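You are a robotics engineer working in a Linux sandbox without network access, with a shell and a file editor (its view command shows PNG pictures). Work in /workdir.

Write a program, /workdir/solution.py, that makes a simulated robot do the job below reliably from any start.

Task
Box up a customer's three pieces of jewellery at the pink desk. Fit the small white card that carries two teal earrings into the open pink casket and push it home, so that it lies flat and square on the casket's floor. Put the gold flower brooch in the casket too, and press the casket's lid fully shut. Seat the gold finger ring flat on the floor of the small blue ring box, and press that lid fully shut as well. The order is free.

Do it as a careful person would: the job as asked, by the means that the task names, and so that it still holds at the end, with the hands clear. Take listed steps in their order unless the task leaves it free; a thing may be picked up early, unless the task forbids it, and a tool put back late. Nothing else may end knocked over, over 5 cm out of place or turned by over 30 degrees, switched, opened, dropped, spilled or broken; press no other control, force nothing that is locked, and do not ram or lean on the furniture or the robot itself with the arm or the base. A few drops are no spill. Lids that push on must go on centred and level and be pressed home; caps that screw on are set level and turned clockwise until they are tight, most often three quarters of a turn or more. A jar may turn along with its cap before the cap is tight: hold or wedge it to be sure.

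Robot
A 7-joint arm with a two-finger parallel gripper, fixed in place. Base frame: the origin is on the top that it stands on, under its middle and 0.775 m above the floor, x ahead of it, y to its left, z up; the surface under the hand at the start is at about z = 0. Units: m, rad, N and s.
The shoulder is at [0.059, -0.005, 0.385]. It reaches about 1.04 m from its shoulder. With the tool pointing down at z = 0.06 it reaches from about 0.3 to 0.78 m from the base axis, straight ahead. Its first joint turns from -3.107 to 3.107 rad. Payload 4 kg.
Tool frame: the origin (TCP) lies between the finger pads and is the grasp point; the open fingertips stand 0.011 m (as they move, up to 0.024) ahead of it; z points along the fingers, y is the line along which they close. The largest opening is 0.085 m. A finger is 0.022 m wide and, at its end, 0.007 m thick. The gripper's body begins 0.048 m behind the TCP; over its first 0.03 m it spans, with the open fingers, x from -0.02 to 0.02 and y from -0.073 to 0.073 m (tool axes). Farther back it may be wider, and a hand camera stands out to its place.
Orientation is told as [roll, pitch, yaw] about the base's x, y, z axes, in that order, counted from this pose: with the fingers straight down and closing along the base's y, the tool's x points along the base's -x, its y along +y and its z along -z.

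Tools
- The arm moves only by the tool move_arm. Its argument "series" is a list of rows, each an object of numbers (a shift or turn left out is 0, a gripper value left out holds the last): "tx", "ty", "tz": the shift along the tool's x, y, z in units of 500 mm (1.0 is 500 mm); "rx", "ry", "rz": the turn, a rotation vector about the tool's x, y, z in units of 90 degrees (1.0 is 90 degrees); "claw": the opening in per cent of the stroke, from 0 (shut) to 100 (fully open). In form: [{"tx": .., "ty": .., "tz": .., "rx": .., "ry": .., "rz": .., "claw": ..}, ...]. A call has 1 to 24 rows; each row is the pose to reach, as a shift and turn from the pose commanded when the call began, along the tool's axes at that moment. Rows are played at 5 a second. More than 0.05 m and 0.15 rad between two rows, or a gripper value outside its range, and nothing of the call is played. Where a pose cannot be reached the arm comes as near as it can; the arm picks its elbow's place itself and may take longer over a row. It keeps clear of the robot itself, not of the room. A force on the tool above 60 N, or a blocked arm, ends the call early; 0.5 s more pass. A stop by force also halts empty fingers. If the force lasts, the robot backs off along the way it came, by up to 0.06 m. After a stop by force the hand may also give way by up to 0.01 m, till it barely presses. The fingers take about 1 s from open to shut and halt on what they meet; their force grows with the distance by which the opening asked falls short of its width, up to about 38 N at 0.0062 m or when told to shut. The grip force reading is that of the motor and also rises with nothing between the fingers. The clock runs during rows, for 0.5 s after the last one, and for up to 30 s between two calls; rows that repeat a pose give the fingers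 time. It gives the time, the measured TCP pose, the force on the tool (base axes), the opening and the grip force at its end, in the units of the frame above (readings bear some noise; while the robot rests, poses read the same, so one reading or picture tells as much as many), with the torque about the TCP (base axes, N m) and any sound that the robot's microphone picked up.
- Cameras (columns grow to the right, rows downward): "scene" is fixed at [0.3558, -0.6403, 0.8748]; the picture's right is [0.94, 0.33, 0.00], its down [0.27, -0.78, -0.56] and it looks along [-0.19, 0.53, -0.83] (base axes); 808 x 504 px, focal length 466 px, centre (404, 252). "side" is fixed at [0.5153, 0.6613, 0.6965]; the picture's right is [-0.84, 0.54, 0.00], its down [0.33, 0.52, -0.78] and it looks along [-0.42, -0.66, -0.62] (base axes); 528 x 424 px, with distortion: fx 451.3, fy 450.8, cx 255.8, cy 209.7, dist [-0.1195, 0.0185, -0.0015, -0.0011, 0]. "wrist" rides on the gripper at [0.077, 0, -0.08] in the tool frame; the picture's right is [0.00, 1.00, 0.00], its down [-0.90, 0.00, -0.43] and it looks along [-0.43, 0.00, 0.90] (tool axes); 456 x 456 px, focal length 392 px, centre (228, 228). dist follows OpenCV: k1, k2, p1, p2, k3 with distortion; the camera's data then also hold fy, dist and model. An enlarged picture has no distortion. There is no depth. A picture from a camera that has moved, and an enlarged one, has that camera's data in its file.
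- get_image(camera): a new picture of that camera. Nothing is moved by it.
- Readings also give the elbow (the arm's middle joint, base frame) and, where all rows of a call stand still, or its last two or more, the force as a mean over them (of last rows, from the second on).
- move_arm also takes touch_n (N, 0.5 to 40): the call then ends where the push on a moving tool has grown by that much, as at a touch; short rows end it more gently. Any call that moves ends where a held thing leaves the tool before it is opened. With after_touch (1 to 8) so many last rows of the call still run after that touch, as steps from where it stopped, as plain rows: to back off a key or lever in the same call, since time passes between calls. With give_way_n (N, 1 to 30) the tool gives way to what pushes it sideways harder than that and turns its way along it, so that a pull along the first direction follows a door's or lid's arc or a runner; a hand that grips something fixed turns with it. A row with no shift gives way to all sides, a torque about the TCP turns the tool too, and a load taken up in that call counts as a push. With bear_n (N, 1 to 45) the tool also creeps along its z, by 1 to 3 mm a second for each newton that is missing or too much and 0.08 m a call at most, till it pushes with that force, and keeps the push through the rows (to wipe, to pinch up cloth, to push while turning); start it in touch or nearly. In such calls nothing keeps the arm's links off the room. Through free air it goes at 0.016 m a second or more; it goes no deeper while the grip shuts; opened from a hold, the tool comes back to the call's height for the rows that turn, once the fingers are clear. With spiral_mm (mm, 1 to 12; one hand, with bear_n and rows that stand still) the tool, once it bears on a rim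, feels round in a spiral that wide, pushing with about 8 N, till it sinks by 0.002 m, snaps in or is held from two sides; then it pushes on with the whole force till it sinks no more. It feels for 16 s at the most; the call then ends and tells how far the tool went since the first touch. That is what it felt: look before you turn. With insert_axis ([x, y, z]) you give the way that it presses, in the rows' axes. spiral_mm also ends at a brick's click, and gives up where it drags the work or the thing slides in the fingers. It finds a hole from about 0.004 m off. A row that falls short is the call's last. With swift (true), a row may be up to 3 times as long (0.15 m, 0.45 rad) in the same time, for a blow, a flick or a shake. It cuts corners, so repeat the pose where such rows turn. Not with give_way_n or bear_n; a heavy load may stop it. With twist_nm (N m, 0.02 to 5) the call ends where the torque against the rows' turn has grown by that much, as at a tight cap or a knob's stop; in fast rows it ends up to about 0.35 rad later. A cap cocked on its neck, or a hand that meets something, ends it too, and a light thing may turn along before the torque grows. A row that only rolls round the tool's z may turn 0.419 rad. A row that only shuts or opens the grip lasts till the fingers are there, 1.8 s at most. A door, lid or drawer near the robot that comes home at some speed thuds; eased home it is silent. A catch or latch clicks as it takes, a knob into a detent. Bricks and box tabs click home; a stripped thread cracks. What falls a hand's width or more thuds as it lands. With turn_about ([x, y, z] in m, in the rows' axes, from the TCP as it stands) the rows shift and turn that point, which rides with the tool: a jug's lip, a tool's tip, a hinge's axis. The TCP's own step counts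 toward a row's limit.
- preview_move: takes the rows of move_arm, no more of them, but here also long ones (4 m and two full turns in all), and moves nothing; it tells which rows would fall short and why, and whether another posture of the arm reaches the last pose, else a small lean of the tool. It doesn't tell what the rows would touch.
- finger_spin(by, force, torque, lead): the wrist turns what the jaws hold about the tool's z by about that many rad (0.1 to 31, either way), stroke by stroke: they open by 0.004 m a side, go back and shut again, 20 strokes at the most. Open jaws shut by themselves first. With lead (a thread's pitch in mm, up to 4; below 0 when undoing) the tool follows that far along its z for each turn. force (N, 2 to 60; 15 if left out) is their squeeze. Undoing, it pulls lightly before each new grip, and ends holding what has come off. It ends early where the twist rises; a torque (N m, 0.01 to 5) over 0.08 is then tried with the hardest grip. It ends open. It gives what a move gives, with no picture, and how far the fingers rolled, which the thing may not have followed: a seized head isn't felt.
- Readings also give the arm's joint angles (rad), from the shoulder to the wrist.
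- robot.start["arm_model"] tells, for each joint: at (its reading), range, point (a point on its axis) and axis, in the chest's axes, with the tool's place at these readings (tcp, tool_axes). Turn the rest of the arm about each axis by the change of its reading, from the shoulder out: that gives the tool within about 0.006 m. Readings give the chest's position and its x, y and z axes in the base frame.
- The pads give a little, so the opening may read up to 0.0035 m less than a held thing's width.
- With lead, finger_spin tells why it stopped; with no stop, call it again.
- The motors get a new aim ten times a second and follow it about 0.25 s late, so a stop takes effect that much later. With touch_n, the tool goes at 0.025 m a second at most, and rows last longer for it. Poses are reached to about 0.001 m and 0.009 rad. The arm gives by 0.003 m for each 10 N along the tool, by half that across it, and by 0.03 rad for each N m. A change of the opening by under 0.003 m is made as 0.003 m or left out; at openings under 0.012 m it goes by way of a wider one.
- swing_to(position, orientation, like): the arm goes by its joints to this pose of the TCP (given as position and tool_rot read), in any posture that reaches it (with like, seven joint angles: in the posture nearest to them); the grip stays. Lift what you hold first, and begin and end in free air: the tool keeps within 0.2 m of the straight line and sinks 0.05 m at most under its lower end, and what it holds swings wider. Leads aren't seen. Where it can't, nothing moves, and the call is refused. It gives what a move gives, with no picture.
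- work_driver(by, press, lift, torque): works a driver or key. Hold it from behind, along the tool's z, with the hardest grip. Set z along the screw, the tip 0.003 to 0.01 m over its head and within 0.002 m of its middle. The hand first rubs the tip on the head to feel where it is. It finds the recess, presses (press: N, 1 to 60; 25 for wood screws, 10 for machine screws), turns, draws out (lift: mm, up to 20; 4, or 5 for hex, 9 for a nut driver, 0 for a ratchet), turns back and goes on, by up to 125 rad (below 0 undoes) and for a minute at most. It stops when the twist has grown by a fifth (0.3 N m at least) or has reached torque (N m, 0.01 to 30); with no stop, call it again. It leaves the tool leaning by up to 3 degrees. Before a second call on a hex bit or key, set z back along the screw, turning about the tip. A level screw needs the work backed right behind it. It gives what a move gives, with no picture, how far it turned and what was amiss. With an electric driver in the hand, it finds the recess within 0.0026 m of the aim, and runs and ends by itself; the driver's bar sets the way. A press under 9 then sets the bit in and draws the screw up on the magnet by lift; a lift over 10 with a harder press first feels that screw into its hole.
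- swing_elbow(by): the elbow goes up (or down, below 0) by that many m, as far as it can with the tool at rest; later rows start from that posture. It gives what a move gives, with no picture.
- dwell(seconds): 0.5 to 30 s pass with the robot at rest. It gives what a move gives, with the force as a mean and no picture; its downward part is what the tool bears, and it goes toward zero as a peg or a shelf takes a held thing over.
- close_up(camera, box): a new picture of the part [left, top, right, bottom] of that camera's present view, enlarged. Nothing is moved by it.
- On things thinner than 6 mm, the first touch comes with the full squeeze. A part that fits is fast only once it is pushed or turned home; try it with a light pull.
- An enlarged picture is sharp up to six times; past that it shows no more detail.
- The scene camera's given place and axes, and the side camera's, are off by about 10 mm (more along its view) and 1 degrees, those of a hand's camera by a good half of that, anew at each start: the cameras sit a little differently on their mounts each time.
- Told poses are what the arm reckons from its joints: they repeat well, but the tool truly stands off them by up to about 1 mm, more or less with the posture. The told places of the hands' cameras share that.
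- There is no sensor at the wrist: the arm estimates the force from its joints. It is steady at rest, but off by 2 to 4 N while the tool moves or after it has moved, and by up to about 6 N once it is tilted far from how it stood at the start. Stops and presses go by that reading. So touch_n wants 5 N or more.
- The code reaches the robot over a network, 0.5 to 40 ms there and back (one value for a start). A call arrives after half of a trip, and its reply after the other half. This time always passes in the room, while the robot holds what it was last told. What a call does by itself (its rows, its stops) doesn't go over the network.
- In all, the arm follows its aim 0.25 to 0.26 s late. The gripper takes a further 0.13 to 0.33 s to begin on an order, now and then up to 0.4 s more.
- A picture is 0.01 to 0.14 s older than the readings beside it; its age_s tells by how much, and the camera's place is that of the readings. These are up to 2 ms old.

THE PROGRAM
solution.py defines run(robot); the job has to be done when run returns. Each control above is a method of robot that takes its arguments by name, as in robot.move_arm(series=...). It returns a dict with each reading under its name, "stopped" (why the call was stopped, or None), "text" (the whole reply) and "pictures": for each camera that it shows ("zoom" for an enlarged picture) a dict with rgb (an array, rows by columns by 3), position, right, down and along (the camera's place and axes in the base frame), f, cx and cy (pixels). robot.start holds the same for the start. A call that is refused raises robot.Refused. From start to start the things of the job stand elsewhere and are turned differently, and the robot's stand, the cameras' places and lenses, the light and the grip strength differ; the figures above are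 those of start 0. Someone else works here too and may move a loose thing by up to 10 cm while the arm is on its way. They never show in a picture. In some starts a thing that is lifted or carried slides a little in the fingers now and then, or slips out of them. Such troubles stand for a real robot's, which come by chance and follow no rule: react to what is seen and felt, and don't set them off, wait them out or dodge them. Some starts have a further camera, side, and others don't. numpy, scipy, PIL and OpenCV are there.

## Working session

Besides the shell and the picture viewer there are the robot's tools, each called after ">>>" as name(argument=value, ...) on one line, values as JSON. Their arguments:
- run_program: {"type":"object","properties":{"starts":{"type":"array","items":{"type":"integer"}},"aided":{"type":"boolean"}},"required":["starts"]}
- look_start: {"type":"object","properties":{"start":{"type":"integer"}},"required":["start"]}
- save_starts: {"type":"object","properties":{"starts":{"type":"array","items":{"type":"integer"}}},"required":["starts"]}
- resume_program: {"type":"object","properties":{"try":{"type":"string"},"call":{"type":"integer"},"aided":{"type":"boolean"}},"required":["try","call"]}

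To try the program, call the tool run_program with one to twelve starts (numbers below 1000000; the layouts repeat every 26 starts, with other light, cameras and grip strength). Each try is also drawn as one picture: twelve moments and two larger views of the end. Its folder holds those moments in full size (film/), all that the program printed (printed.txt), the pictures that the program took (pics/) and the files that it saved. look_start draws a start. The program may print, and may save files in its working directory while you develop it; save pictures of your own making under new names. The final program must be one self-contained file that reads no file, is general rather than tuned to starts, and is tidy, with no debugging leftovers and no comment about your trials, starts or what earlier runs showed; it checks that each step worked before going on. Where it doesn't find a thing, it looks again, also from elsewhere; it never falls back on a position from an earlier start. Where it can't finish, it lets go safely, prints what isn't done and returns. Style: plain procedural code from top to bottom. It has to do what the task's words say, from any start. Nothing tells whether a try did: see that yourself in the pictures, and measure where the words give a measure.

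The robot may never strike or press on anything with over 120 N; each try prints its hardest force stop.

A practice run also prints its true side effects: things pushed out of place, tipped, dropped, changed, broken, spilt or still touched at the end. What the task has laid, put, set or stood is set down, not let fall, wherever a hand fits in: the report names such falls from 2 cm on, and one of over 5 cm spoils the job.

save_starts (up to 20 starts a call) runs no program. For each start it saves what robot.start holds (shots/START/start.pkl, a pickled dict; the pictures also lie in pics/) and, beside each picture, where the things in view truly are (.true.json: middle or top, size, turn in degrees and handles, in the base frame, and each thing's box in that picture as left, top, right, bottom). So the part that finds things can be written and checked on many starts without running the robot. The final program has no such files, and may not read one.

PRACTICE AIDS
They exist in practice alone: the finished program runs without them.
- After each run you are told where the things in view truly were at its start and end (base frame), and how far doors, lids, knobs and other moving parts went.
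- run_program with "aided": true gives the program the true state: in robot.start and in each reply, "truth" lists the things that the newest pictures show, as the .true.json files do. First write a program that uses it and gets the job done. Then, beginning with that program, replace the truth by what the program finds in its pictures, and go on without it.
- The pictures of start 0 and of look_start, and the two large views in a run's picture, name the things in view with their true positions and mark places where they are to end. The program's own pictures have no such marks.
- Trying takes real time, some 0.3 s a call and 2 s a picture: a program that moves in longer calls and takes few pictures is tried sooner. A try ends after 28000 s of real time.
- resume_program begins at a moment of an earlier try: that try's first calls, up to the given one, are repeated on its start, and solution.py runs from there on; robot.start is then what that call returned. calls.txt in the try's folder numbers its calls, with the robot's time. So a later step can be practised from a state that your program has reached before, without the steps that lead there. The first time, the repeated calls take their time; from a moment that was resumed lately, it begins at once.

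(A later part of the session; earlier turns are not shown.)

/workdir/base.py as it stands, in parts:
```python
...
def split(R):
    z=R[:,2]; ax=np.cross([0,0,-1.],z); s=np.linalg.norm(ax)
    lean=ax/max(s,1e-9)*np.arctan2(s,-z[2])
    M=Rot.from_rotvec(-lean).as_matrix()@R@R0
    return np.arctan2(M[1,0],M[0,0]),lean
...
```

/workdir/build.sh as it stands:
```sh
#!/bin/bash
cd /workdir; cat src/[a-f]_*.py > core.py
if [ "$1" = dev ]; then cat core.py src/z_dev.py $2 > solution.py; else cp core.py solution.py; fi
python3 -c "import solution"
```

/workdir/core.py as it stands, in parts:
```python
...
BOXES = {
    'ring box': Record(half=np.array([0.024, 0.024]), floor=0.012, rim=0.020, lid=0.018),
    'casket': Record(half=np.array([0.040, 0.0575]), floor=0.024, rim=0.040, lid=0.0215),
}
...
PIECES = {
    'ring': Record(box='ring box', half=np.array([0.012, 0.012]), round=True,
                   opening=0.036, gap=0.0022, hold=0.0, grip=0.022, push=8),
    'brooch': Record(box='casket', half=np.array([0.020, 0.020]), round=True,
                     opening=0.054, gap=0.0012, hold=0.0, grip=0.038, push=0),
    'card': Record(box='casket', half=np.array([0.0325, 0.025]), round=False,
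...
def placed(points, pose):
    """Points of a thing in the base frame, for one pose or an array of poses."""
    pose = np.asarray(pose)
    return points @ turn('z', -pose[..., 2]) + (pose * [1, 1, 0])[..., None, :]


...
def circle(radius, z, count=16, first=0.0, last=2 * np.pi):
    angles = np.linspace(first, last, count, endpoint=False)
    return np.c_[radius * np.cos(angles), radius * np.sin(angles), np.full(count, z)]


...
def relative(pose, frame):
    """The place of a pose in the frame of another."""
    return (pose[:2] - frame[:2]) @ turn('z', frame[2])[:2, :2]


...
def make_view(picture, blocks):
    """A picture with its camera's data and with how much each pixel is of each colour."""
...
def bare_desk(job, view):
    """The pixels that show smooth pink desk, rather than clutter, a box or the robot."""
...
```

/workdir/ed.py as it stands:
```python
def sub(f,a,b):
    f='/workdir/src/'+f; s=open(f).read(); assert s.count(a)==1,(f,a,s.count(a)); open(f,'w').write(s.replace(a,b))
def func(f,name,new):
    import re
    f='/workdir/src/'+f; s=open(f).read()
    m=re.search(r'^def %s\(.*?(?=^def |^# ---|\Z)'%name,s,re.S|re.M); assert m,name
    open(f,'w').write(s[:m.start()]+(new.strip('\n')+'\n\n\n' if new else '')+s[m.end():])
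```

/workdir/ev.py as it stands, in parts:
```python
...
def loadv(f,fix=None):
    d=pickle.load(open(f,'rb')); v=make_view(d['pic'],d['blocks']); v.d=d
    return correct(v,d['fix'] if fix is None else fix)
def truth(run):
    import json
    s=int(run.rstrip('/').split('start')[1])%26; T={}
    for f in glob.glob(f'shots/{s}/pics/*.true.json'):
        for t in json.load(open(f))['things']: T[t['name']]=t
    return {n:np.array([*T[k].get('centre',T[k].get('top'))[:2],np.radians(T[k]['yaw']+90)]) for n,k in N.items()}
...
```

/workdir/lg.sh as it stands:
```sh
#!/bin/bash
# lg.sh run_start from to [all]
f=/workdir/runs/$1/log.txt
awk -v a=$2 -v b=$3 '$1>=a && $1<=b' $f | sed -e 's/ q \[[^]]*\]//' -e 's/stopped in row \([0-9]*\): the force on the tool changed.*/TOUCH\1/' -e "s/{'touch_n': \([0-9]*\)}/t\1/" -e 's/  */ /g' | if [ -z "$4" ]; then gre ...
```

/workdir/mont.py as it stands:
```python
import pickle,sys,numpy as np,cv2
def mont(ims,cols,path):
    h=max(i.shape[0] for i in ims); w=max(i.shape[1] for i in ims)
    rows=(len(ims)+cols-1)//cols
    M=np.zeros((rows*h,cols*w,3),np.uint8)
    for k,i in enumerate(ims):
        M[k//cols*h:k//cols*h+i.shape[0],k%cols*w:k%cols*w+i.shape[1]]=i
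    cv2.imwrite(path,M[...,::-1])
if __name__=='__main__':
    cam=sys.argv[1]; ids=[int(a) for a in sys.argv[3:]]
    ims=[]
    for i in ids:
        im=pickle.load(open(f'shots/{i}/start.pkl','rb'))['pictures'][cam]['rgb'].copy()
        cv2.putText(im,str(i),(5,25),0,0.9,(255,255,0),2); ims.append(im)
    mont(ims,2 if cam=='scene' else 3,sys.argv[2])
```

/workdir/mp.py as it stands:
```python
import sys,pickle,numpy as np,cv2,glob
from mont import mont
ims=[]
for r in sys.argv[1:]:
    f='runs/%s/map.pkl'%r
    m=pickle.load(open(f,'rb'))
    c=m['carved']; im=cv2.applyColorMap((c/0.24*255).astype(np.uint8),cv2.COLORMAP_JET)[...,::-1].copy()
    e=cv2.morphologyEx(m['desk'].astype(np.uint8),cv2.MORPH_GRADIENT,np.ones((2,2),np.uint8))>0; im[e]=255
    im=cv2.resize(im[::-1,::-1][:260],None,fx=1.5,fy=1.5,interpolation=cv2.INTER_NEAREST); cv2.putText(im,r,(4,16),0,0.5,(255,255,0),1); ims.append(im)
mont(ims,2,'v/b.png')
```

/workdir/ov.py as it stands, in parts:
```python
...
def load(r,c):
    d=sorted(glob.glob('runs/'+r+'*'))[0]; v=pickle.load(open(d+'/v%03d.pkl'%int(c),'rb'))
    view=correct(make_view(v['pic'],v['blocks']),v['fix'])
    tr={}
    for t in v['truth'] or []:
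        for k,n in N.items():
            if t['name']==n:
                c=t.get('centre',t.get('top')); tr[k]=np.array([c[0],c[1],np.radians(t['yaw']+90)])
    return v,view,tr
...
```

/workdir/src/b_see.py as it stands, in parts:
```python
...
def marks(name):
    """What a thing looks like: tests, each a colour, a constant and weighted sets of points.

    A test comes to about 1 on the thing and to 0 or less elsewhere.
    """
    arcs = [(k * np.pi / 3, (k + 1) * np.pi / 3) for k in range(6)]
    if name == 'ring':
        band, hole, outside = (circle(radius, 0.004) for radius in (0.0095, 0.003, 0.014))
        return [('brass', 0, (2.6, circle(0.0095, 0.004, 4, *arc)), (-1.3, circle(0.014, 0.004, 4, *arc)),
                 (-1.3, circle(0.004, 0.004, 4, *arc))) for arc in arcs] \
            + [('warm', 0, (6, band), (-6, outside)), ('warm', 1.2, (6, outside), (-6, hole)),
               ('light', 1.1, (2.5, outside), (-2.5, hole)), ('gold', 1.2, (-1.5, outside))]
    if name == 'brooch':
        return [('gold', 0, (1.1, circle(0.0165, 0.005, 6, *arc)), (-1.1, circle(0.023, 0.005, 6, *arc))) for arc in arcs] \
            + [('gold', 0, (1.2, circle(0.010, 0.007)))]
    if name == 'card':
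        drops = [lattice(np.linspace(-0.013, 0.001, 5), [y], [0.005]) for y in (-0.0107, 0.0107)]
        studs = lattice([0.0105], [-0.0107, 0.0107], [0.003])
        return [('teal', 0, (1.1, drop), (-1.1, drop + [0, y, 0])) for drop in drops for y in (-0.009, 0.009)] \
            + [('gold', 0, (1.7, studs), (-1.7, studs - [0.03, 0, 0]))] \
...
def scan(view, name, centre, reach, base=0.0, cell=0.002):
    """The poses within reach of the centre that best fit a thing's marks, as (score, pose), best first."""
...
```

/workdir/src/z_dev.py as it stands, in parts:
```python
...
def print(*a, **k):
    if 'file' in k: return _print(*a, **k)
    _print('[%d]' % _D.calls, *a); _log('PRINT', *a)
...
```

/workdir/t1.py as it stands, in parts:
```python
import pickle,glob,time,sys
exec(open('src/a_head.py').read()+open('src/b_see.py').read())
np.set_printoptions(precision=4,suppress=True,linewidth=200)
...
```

View /workdir/v/b.png

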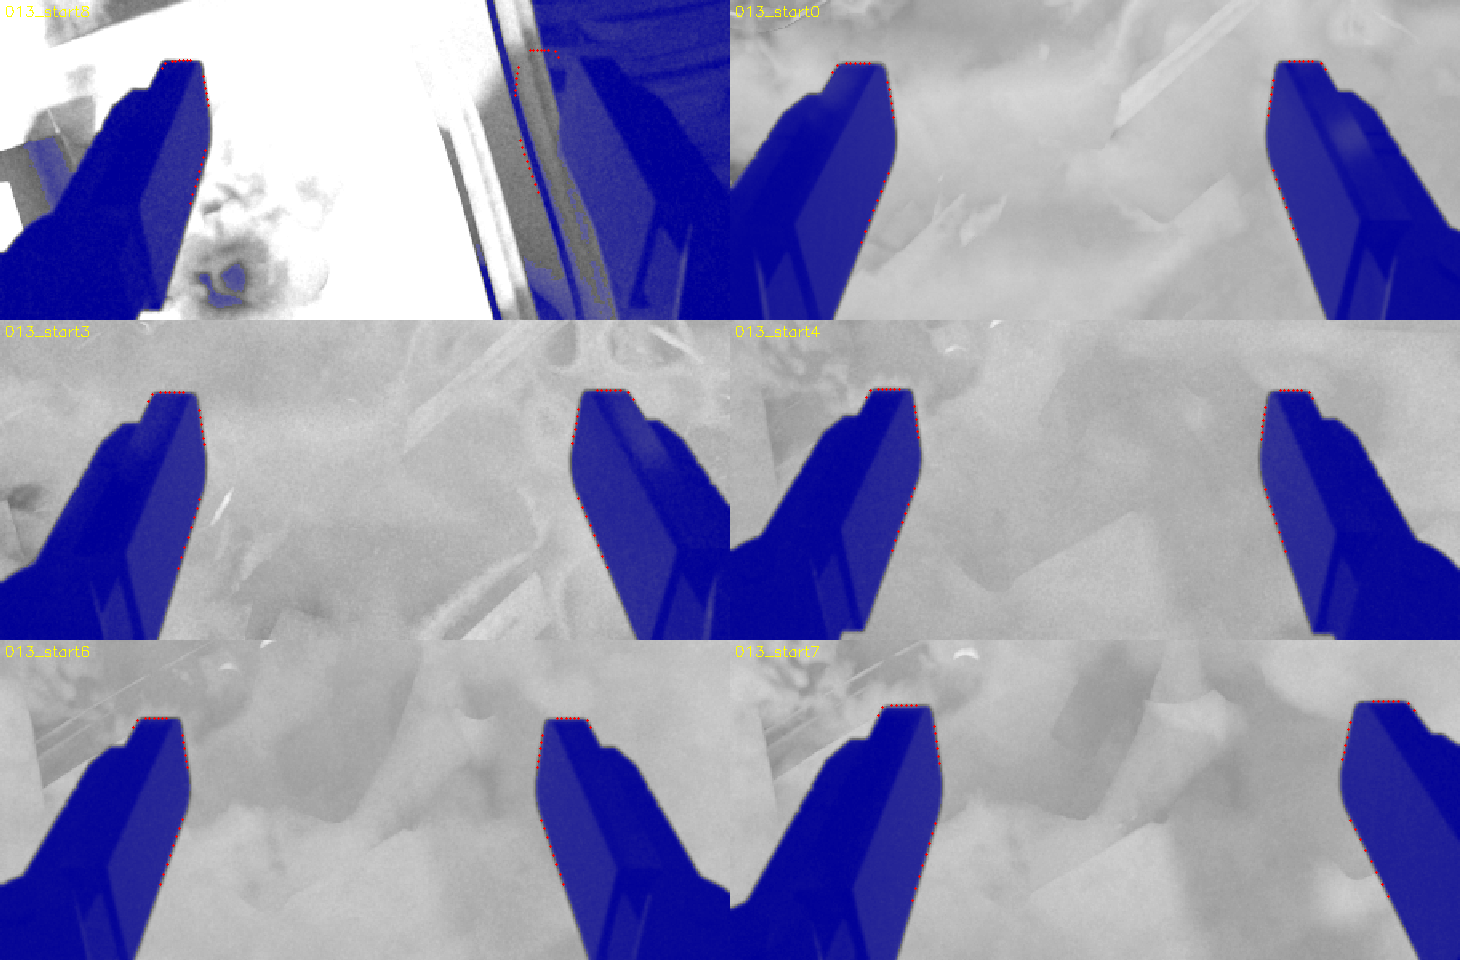

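View /workdir/v/a.png

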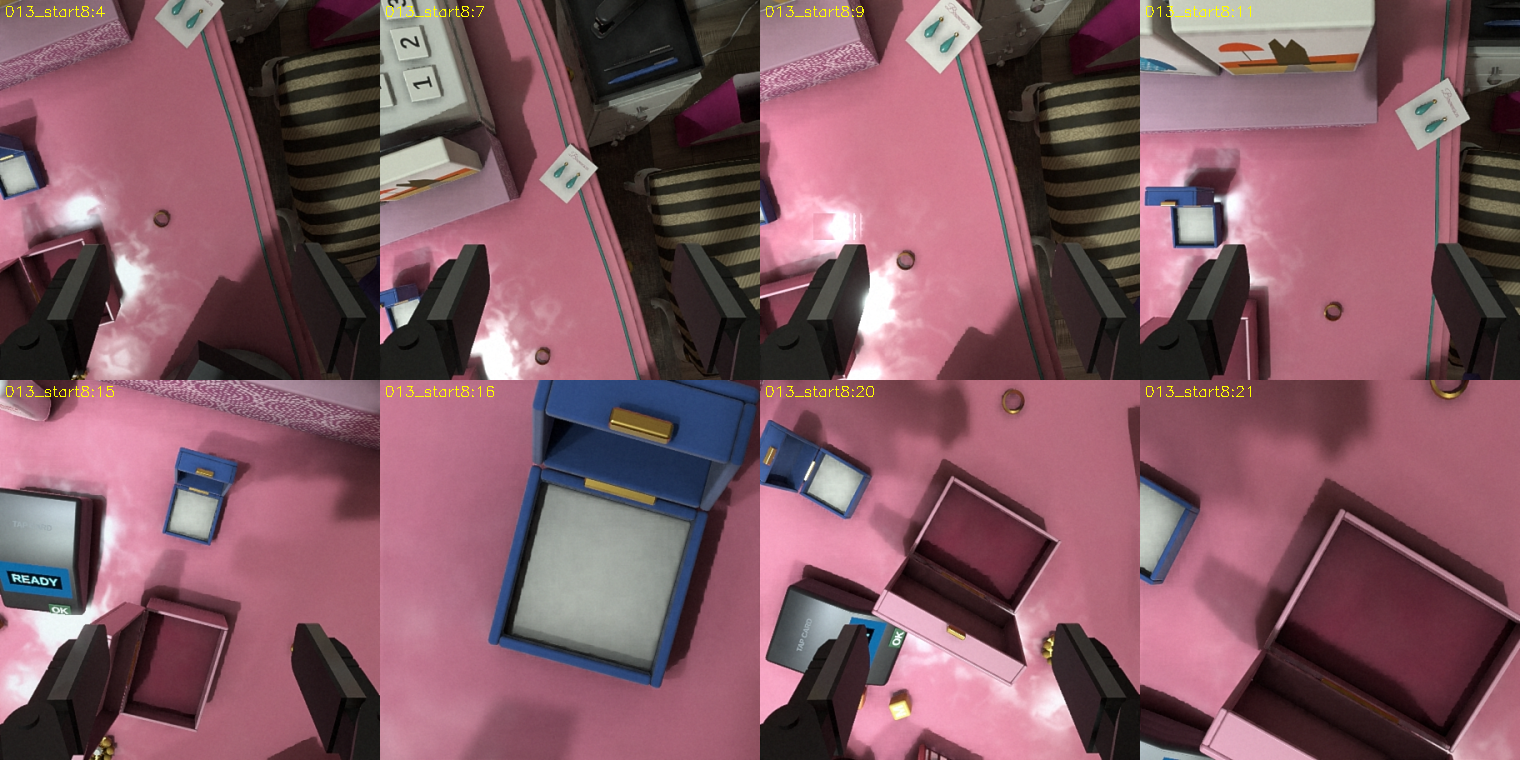

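```bash
cd /workdir
./lg.sh 013_start6 36 90 | grep -v choose | cut -c1-120;./lg.sh 013_start6 44 52 a | cut -c1-120; echo; ./lg.sh 013_start4 48 70 | grep -v choose | cut -c1-120; ./lg.sh 013_start4 150 185 | grep -v choose | cut -c1-120; python3 - <<'EOF'
import json,glob,collections
c=collections.defaultdict(set)
for f in glob.glob('/workdir/shots/*/**/*.true.json',recursive=True):
    s=int(f.split('/')[3]); d=json.load(open(f)); d=d if isinstance(d,list) else d.get('things',d)
    for t in d: c[t['name']].add(s%26)
print({k:len(v) for k,v in c.items() if 'key' not in k})
EOF
```

```text
 36 45.8 swin 0 {'by': 0.3} [ 0.1461 -0.1971 0.2322] w 0.0704 F [0.5 0.9 0.7] 
 38 45.8 scan brooch score 1.02 [ 0.1851 -0.1591 0. ] err [ -0.9 -2.1 178. ] z0.005
 38 45.8 >> find card
 41 51.8 scan card score 1.08 [ 0.0215 -0.1987 3.2289] err [ 0.5 -1.7 0. ] z0.005
 41 51.8 edges card crisp 0.97 moved [-2.1 0.3 0.2] err [-1.5 -1.4 0.2] z0.005
 41 51.8 >> pick ring
 45 57.6 scan ring score 1.98 [ 0.0291 -0.2539 0. ] err [ -0.9 -0.9 -114. ] z0.003
 51 68.3 PRINT pack: the fingers closed to 0 mm, which is not the ring
 51 68.3 >> back_off
 53 72.2 >> find ring box
 57 75.5 scan ring box score 1.25 [ 0.1483 -0.4214 4.7124] err [-1.7 -1.4 0. ] z0.012
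 57 75.5 edges ring box crisp 0.98 moved [ 0.3 -0.2 -0. ] err [-1.3 -1.6 -0. ] z0.012
 57 75.5 >> find ring
 61 78.4 scan ring score 2.01 [ 0.0303 -0.2459 0. ] err [ -1.7 -1.9 -114. ] z0.003
 61 78.4 >> pick ring
 64 82.1 scan ring score 1.93 [ 0.0311 -0.2455 0. ] err [ -0.9 -1.5 -114. ] z0.003
 70 92.6 PRINT pack: the fingers closed to 0 mm, which is not the ring
 70 92.6 >> back_off
 72 96.7 >> find ring box
 77 101.4 scan ring box score 1.25 [ 0.1487 -0.4206 4.7124] err [-1.3 -0.6 0. ] z0.012
 77 101.4 edges ring box crisp 0.98 moved [0.2 0.3 0. ] err [-1.1 -0.3 0. ] z0.012
 77 101.4 >> find ring
 80 105.8 scan ring score 2.07 [ 0.0359 -0.2591 0. ] err [ 0.9 -1.1 -134. ] z0.003
 80 105.8 >> pick ring
 83 109.7 scan ring score 2.07 [ 0.0359 -0.2587 0. ] err [ 0.9 -0.7 -134. ] z0.003
 89 120.5 >> place ring
 44 57.6 move 1 [ 0.018 -0.2512 0.0924] w 0.0364 F [-0.6 -0.7 1.8] 
 45 57.6 scan ring score 1.98 [ 0.0291 -0.2539 0. ] err [ -0.9 -0.9 -114. ] z0.003
 46 58.3 move 1 [ 0.0183 -0.2504 0.0925] w 0.0364 F [ 0.1 -0.8 1.7] 
 47 61.5 move 13 t8 [ 0.0285 -0.2532 0.0318] w 0.0364 F [-0.8 0.5 0.7] 
 48 64.2 move 12 t6 [ 0.0292 -0.2538 0.0243] w 0.0364 F [-2.1 0.3 1.5] TOUCH11
 49 64.9 move 1 [ 0.0297 -0.2532 0.0278] w 0.0364 F [1.7 1.7 0.3] 
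 50 66.2 move 1 [ 0.0285 -0.2549 0.0309] w 0.0 F [-1.6 0.6 9.3] 
 51 68.3 move 1 [ 0.0285 -0.2547 0.0312] w 0.036 F [0.2 0.5 0.6] 
 51 68.3 PRINT pack: the fingers closed to 0 mm, which is not the ring
 51 68.3 >> back_off
 52 69.7 move 4 t15 [ 0.029 -0.2537 0.0476] w 0.036 F [ 0.5 1. -2.2] 

 49 69.7 scan ring score 2.06 [ 0.0767 -0.3896 0. ] err [-0.3 1.4 98. ] z0.003
 55 80.5 PRINT pack: the fingers closed to 0 mm, which is not the ring
 55 80.5 >> back_off
 57 84.5 >> find ring box
 61 87.5 scan ring box score 1.24 [ 0.1493 -0.4181 4.7124] err [-0.7 1.9 0. ] z0.012
 61 87.5 edges ring box crisp 0.98 moved [-0.5 -0.3 -0.1] err [-1.2 1.7 -0.1] z0.012
 61 87.5 >> find ring
 64 88.9 scan ring score 0.05 [ 0.0919 -0.3996 0. ] err [41.9 71.4 89. ] z0.003
 67 90.4 scan ring score 0.05 [ 0.0942 -0.4069 0. ] err [44.2 64.1 89. ] z0.003
 70 92.2 scan ring score 1.92 [ 0.0485 -0.4694 0. ] err [-1.5 1.6 89. ] z0.003
 70 92.2 >> pick ring
150 229.1 edges casket crisp 0.69 moved [-0.1 0.5 -0.2] err [ 0.7 0.7 -0.1] z0.024
150 229.1 >> pick card
153 234.0 swin 0 {'by': 0.3} [-0.0111 -0.325 0.208 ] w 0.0 F [-1.1 0.5 0.3] 
156 237.7 scan card score 1.06 [-0.0025 -0.3283 6.0214] err [-0.5 -0.3 3. ] z0.005
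156 237.7 edges card crisp 0.96 moved [ 1.4 0.5 -3.4] err [ 0.9 0.2 -0.4] z0.005
162 248.3 >> place card
164 250.7 PRINT pack: the card slipped out of the fingers
164 250.7 >> back_off
166 254.5 >> find card
170 256.9 scan card score 0.07 [ 0.0628 -0.3191 5.0615] err [ 23.8 1.9 -57. ] z0.005
174 260.4 scan card score 0.10 [ 0.0149 -0.3178 3.0543] err [ -24.1 3.2 -172. ] z0.005
177 262.1 scan card score 0.10 [ 0.0149 -0.3188 3.0543] err [ -24.1 2.2 -172. ] z0.005
181 265.5 scan card score 1.09 [ 0.0389 -0.3189 6.0214] err [-0.1 2.1 -2. ] z0.005
181 265.5 edges card crisp 0.97 moved [ 2.1 -0.4 1.9] err [ 2. 1.7 -0.1] z0.005
181 265.5 >> pick card
185 272.1 scan card score 1.07 [ 0.039 -0.3213 6.1087] err [ 0. -0.3 3. ] z0.005
185 272.1 edges card crisp 0.96 moved [ 1.3 0.4 -3.1] err [ 1.4 0.1 -0.1] z0.005
{'drop earring card': 26, 'pink trinket casket': 26, 'flower brooch': 26, 'pink trinket casket lid': 26, 'finger ring': 26, 'blue ring box': 26, 'blue ring box lid': 26, 'wire bead necklace': 16, 'marker cap': 14, 'hand gel cap': 12, 'rose picture tile': 15, 'owl picture tile': 20, 'pompom pen': 11, 'hand gel bottle': 3, 'church picture tile': 15, 'lace box lid': 16, 'pencil': 8, 'marker pen': 9, 'pen pot': 6, 'lattice basket': 2, 'nail varnish': 3, 'card terminal': 1, 'ring box': 2, 'lace-covered box': 2, 'swan ornament': 1, 'pink desk middle drawer': 1, 'trinket casket': 1}
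```

```bash
cd /workdir && cat ev.py; cat mm.py mont.py; ls shots/0 shots/0/* | head -20
```

```text
import sys,pickle,glob,re
from core import *
np.set_printoptions(precision=3,suppress=True,linewidth=200)
N={'ring': 'finger ring', 'brooch': 'flower brooch', 'card': 'drop earring card', 'casket': 'pink trinket casket', 'ring box': 'blue ring box'}
def loadv(f,fix=None):
    d=pickle.load(open(f,'rb')); v=make_view(d['pic'],d['blocks']); v.d=d
    return correct(v,d['fix'] if fix is None else fix)
def truth(run):
    import json
    s=int(run.rstrip('/').split('start')[1])%26; T={}
    for f in glob.glob(f'shots/{s}/pics/*.true.json'):
        for t in json.load(open(f))['things']: T[t['name']]=t
    return {n:np.array([*T[k].get('centre',T[k].get('top'))[:2],np.radians(T[k]['yaw']+90)]) for n,k in N.items()}
def survey_views(run):
    L=open(run+'/log.txt').read(); n=int(re.search(r'(\d+) +\S+ +fix',L).group(1)); m=pickle.load(open(run+'/map.pkl','rb'))
    return [loadv(f,m['fix']) for f in sorted(glob.glob(run+'/v*.pkl')) if int(f[-7:-4])<=n],m
if __name__=='__main__':
  for run in sys.argv[1:]:
    run=glob.glob('runs/'+run+'*')
    for r in sorted(run):
        V,m=survey_views(r); T=truth(r); job=Record(views=V,poses={},lids={},tint=m['tint']); recarve(job); update_heights(job); o=r[5:]+' n=%d'%len(V)
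        for n in N:
            S=sightings(job,n); good=sorted([s for s,b,p in S if np.linalg.norm(p[:2]-T[n][:2])<0.012]+[0,0])[::-1]; bad=max([(s,tuple(p[:2].round(2).tolist())) for s,b,p in S if np.linalg.norm(p[:2]-T[n][:2])>0.03]+[(0,0)])
            o+=' | %s %.2f %.2f / %.2f%s'%(n[-4:],good[0],good[1],bad[0],bad[1] if bad[0]>0.4 else '')
        print(o)
import sys,cv2,numpy as np
from mont import mont
out=sys.argv[1]; cols=int(sys.argv[2]); 
ims=[]
for f in sys.argv[3:]:
    im=cv2.imread(f)[...,::-1].copy()
    cv2.putText(im,f.split('/')[-1][:-4],(5,20),0,0.6,(255,255,0),2); ims.append(im)
print([i.shape for i in ims])
mont(ims,cols,out)
import pickle,sys,numpy as np,cv2
def mont(ims,cols,path):
    h=max(i.shape[0] for i in ims); w=max(i.shape[1] for i in ims)
    rows=(len(ims)+cols-1)//cols
    M=np.zeros((rows*h,cols*w,3),np.uint8)
    for k,i in enumerate(ims):
        M[k//cols*h:k//cols*h+i.shape[0],k%cols*w:k%cols*w+i.shape[1]]=i
    cv2.imwrite(path,M[...,::-1])
if __name__=='__main__':
    cam=sys.argv[1]; ids=[int(a) for a in sys.argv[3:]]
    ims=[]
    for i in ids:
        im=pickle.load(open(f'shots/{i}/start.pkl','rb'))['pictures'][cam]['rgb'].copy()
        cv2.putText(im,str(i),(5,25),0,0.9,(255,255,0),2); ims.append(im)
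    mont(ims,2 if cam=='scene' else 3,sys.argv[2])
shots/0/start.pkl

shots/0:
pics
start.pkl

shots/0/pics:
000_scene.json
000_scene.png
000_scene.true.json
000_side.json
000_side.png
000_side.true.json
000_wrist.json
000_wrist.png
000_wrist.true.json
```

```bash
cd /workdir && cat > lay.py <<'EOF'
from ev import *
import json
P=[]
for s in range(26):
    T=truth('x_start%d'%s); c=T['casket']
    # desk frame: origin casket, axes of casket
    P.append([relative(T[n],c) for n in ('ring','brooch','card')])
    print(s,*[ '%s %s'%(n,T[n][:2].round(2)) for n in ('ring','brooch','card')])
P=np.array(P)
cA=truth('x_start0')['casket']
im=np.full((700,700,3),255,np.uint8)
def px(p): return int(350-p[1]*700),int(600-p[0]*700)
for k,col in enumerate([(255,160,0),(200,0,0),(0,160,160)]):
    for s,p in enumerate(P[:,k]):
        q=placed(np.array([[*p,0]]),cA)[0]; cv2.circle(im,px(q),6,col,-1); cv2.putText(im,str(s),px(q),0,0.4,(0,0,0),1)
for n,p,r in [('pot',(0.505,0.135),0.04),('casket',cA,0.05),('rbox',(0.403,-0.191),0.025),('term',(0.442,-0.046),0.045),('gel',(0.569,-0.11),0.02),('varn',(0.402,0.147),0.05),('lace',(0.492,-0.306),0.06)]:
    cv2.circle(im,px(p),int(r*700),(0,0,255),1); cv2.putText(im,n,px(p),0,0.4,(0,0,255),1)
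cv2.imwrite('v/b.png',im[...,::-1])
EOF
python3 lay.py > /dev/null; python3 - <<'EOF'
import sys; sys.path.insert(0,'/workdir')
import os; os.chdir('/workdir')
from ev import *
from mont import mont
ims=[]
for f in ['013_start0/v015','013_start0/v017','013_start3/'+sorted(os.listdir('runs/013_start3'))[13][:4],'013_start3/'+sorted(os.listdir('runs/013_start3'))[14][:4]]:
    d=pickle.load(open('runs/'+f+'.pkl','rb')); v=make_view(d['pic'],d['blocks']); job=Record(poses={},lids={},tint=d['tint'])
    b=bare_desk(job,v); im=v.rgb.astype(np.uint8); o=im.copy(); o[b>0,1]=np.clip(o[b>0,1].astype(int)+90,0,255); ims+= [im,o]
mont(ims,4,'v/a.png')
EOF
```

```text
(no output)
```

View /workdir/v/b.png

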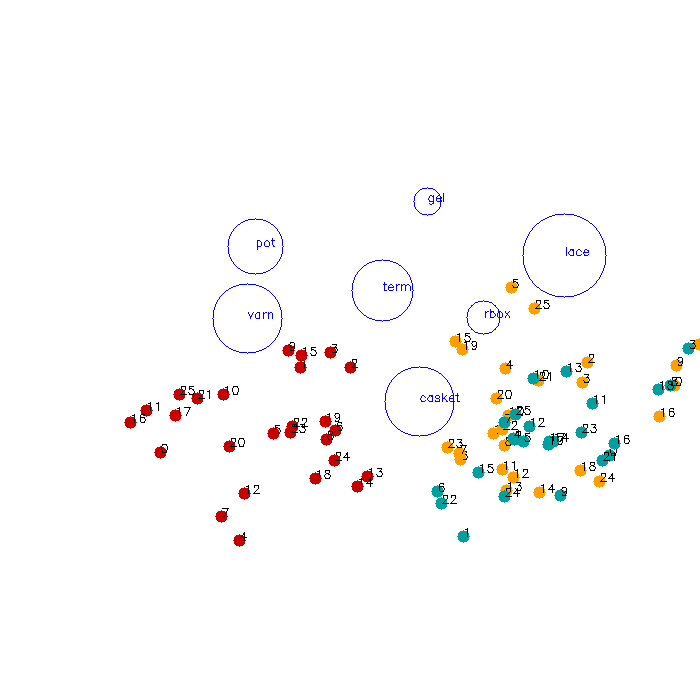

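View /workdir/v/a.png

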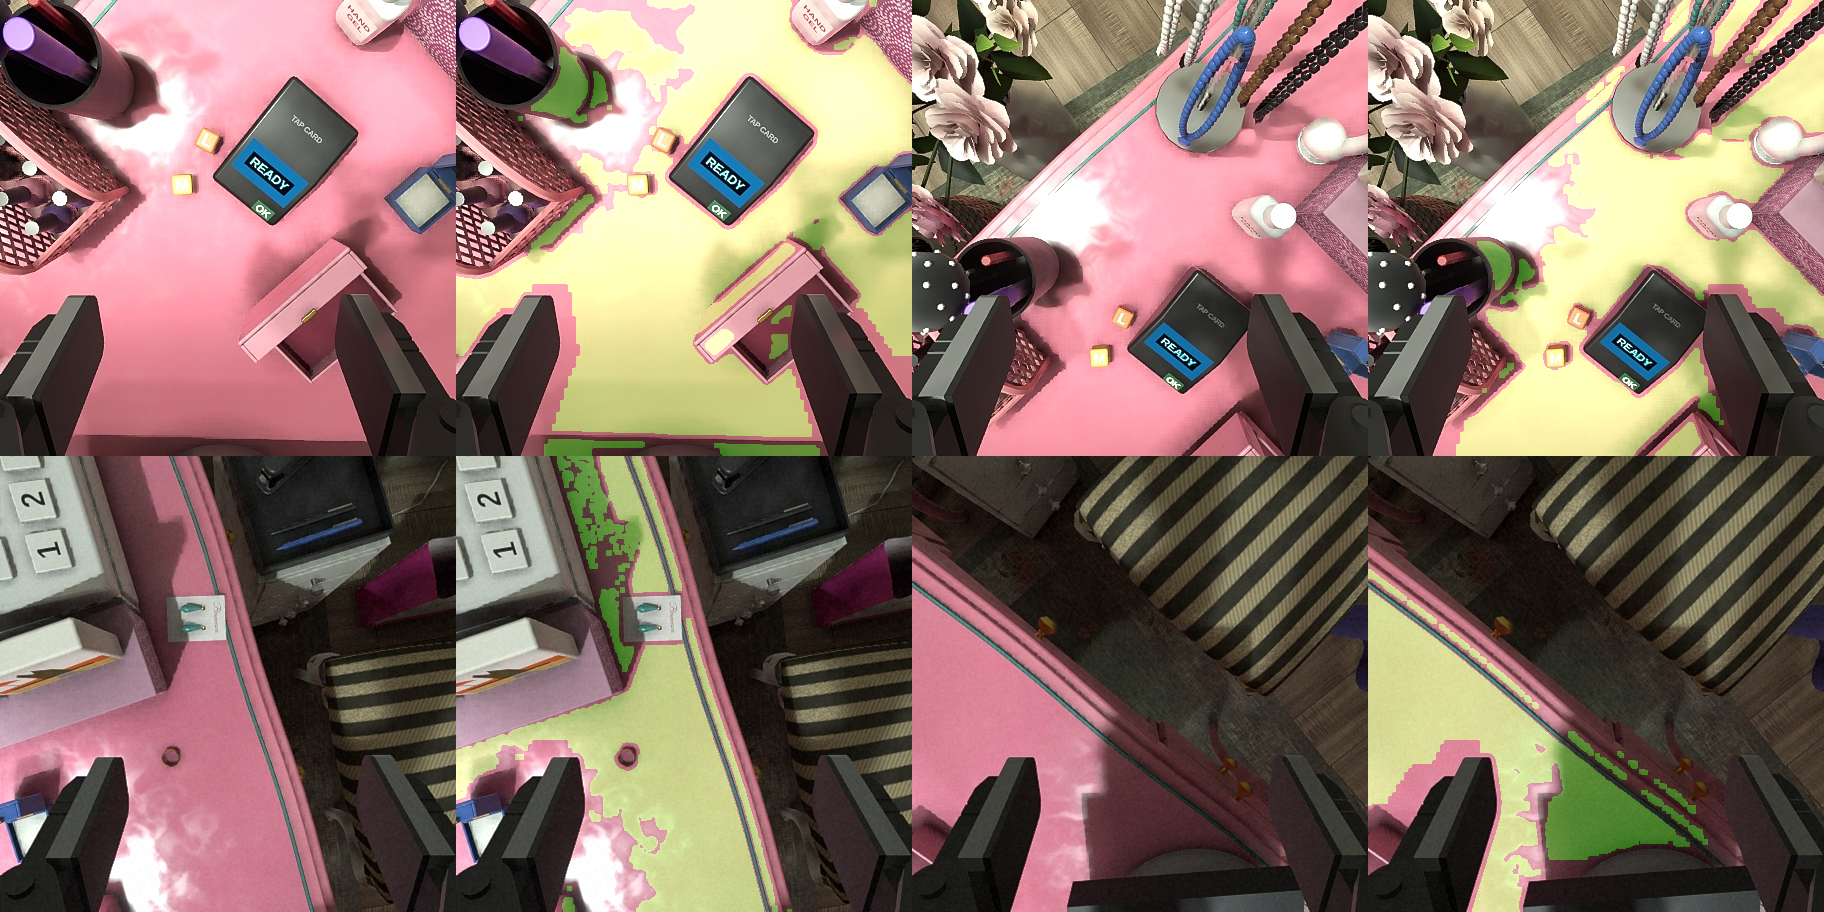

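```bash
cd /workdir && cat > rz.py <<'EOF'
# re-score all logged close scans of a piece with the present marks
from ev import *
name=sys.argv[1]; out={'T':[],'F':[]}
for run in sorted(glob.glob('runs/01[0-9]_*')+glob.glob('runs/02*')):
    try: L=open(run+'/log.txt').read()
    except: continue
    if run.endswith('013_start8'): continue
    seen={}
    for m in re.finditer(r'^ *(\d+) +\S+ +scan %s score (\S+) \[([^\]]*)\] err \[([^\]]*)\] z(\S+)'%name,L,re.M): seen[int(m[1])]=m
    for c,m in seen.items():
        p=np.array(m[3].split(),float); e=np.array(m[4].split(),float); z=float(m[5]); true=np.hypot(*e[:2])<5
        if not true and float(m[2])<0.2: continue
        v=loadv(run+'/v%03d.pkl'%c); base=0 if z<0.01 or not true else BOXES[PIECES[name].box].floor
        s=scan(v,name,p,0.004,base,0.0004 if name!='card' else 0.001)[0][0]
        out['T' if true else 'F'].append((round(float(s),2),run[5:].replace('start','')+':%d'%c))
print('T',sorted(out['T'])[:14],np.median([a for a,b in out['T']]),len(out['T'])); print('F',sorted(out['F'])[::-1][:14])
EOF
python3 rz.py ring; python3 - <<'EOF'
from ed import *
sub('b_see.py', """        return [('brass', 0, (2.6, circle(0.0095, 0.004, 4, *arc)), (-1.3, circle(0.014, 0.004, 4, *arc)),
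                 (-1.3, circle(0.004, 0.004, 4, *arc))) for arc in arcs] \\
            + [('warm', 0, (6, band), (-6, outside)), ('warm', 1.2, (6, outside), (-6, hole)),
               ('light', 1.1, (2.5, outside), (-2.5, hole)), ('gold', 1.2, (-1.5, outside))]""",
"""        return [('brass', 0, (2.6, circle(0.0095, 0.004, 4, *arc)), (-1.3, circle(0.014, 0.004, 4, *arc)),
                 (-1.3, circle(0.004, 0.004, 4, *arc))) for arc in arcs] \\
            + [('warm', 0, (6, band), (-6, outside)), ('warm', 1.2, (6, outside), (-6, hole)),
               ('light', 1.1, (2.5, outside), (-2.5, hole)), ('gold', 1.2, (-4, outside))]""")
EOF
./build.sh dev; python3 rz.py ring
```

```text
T [(0.26, '011_25:86'), (0.57, '010_1:85'), (0.77, '011_5:101'), (0.98, '010_2:165'), (1.17, '010_2:76'), (1.21, '013_4:74'), (1.24, '010_5:50'), (1.27, '010_1:117'), (1.28, '010_5:39'), (1.32, '010_2:53'), (1.33, '011_2:55'), (1.41, '010_1:121'), (1.42, '010_1:93'), (1.55, '010_23:37')] 1.85 69
F [(1.79, '010_2:147'), (1.66, '010_2:160'), (1.64, '010_1:113'), (1.59, '010_2:151'), (1.56, '010_2:143'), (0.79, '013_0:32'), (0.79, '013_0:260'), (0.79, '013_0:163'), (0.74, '013_0:303'), (0.7, '013_0:239'), (0.7, '013_0:211'), (0.7, '013_0:190'), (0.7, '013_0:169'), (0.7, '013_0:111')]
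T [(0.26, '011_25:86'), (0.44, '010_1:85'), (0.7, '011_5:101'), (0.86, '010_2:165'), (1.1, '010_14:65'), (1.1, '010_1:117'), (1.17, '010_2:76'), (1.21, '013_4:74'), (1.23, '010_1:93'), (1.24, '010_5:50'), (1.26, '010_1:121'), (1.28, '010_5:39'), (1.32, '010_2:53'), (1.33, '011_2:55')] 1.83 69
F [(1.74, '010_2:147'), (1.63, '010_2:160'), (1.56, '010_2:151'), (1.53, '010_2:143'), (1.45, '010_1:113'), (0.23, '013_0:32'), (0.23, '013_0:260'), (0.23, '013_0:163'), (0.22, '013_0:303'), (0.22, '013_0:239'), (0.22, '013_0:235'), (0.22, '013_0:211'), (0.22, '013_0:190'), (0.22, '013_0:169')]
```

```bash
cd /workdir && python3 - <<'EOF'
from ed import *
sub('b_see.py', """('gold', 1.2, (-4, outside))]""", """('gold', 1.2, (-1.5, outside))] \\
            + [('gold', 1.5, (5, outside), (-5, np.roll(outside, k, 0)[[0, 1, 8, 9]])) for k in (0, 2, 4, 6)]""")
EOF
./build.sh dev; python3 rz.py ring;  python3 rz.py brooch;  python3 rz.py card
```

```text
T [(0.34, '011_25:86'), (0.69, '010_1:85'), (0.88, '011_5:101'), (1.09, '010_2:165'), (1.25, '010_2:76'), (1.28, '013_4:74'), (1.3, '010_5:50'), (1.32, '010_1:117'), (1.33, '010_5:39'), (1.37, '010_2:53'), (1.38, '011_2:55'), (1.43, '010_1:121'), (1.44, '010_1:93'), (1.54, '010_23:37')] 1.74 69
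F [(1.69, '010_2:147'), (1.61, '010_2:160'), (1.6, '010_1:113'), (1.56, '010_2:151'), (1.54, '010_2:143'), (0.47, '013_0:32'), (0.41, '013_0:163'), (0.34, '013_0:263'), (0.33, '013_0:313'), (0.28, '013_0:303'), (0.28, '013_0:229'), (0.28, '013_0:111'), (0.27, '013_0:239'), (0.27, '013_0:214')]
T [(0.85, '011_1:45'), (0.86, '010_1:31'), (0.87, '010_23:88'), (0.88, '010_19:38'), (0.88, '010_2:46'), (0.88, '011_2:47'), (0.92, '010_5:42'), (0.92, '011_1:90'), (0.92, '011_5:55'), (0.92, '013_0:36'), (0.93, '013_0:395'), (0.93, '013_3:43'), (0.94, '011_2:117'), (0.95, '010_2:200')] 1.01 81
F []
T [(0.99, '010_1:209'), (1.01, '011_2:130'), (1.02, '010_14:221'), (1.02, '010_14:41'), (1.02, '010_1:205'), (1.03, '010_2:213'), (1.03, '011_1:49'), (1.03, '011_25:145'), (1.04, '010_14:203'), (1.04, '010_1:35'), (1.04, '013_6:157'), (1.05, '010_19:164'), (1.05, '011_2:149'), (1.06, '010_1:191')] 1.07 53
F []
```

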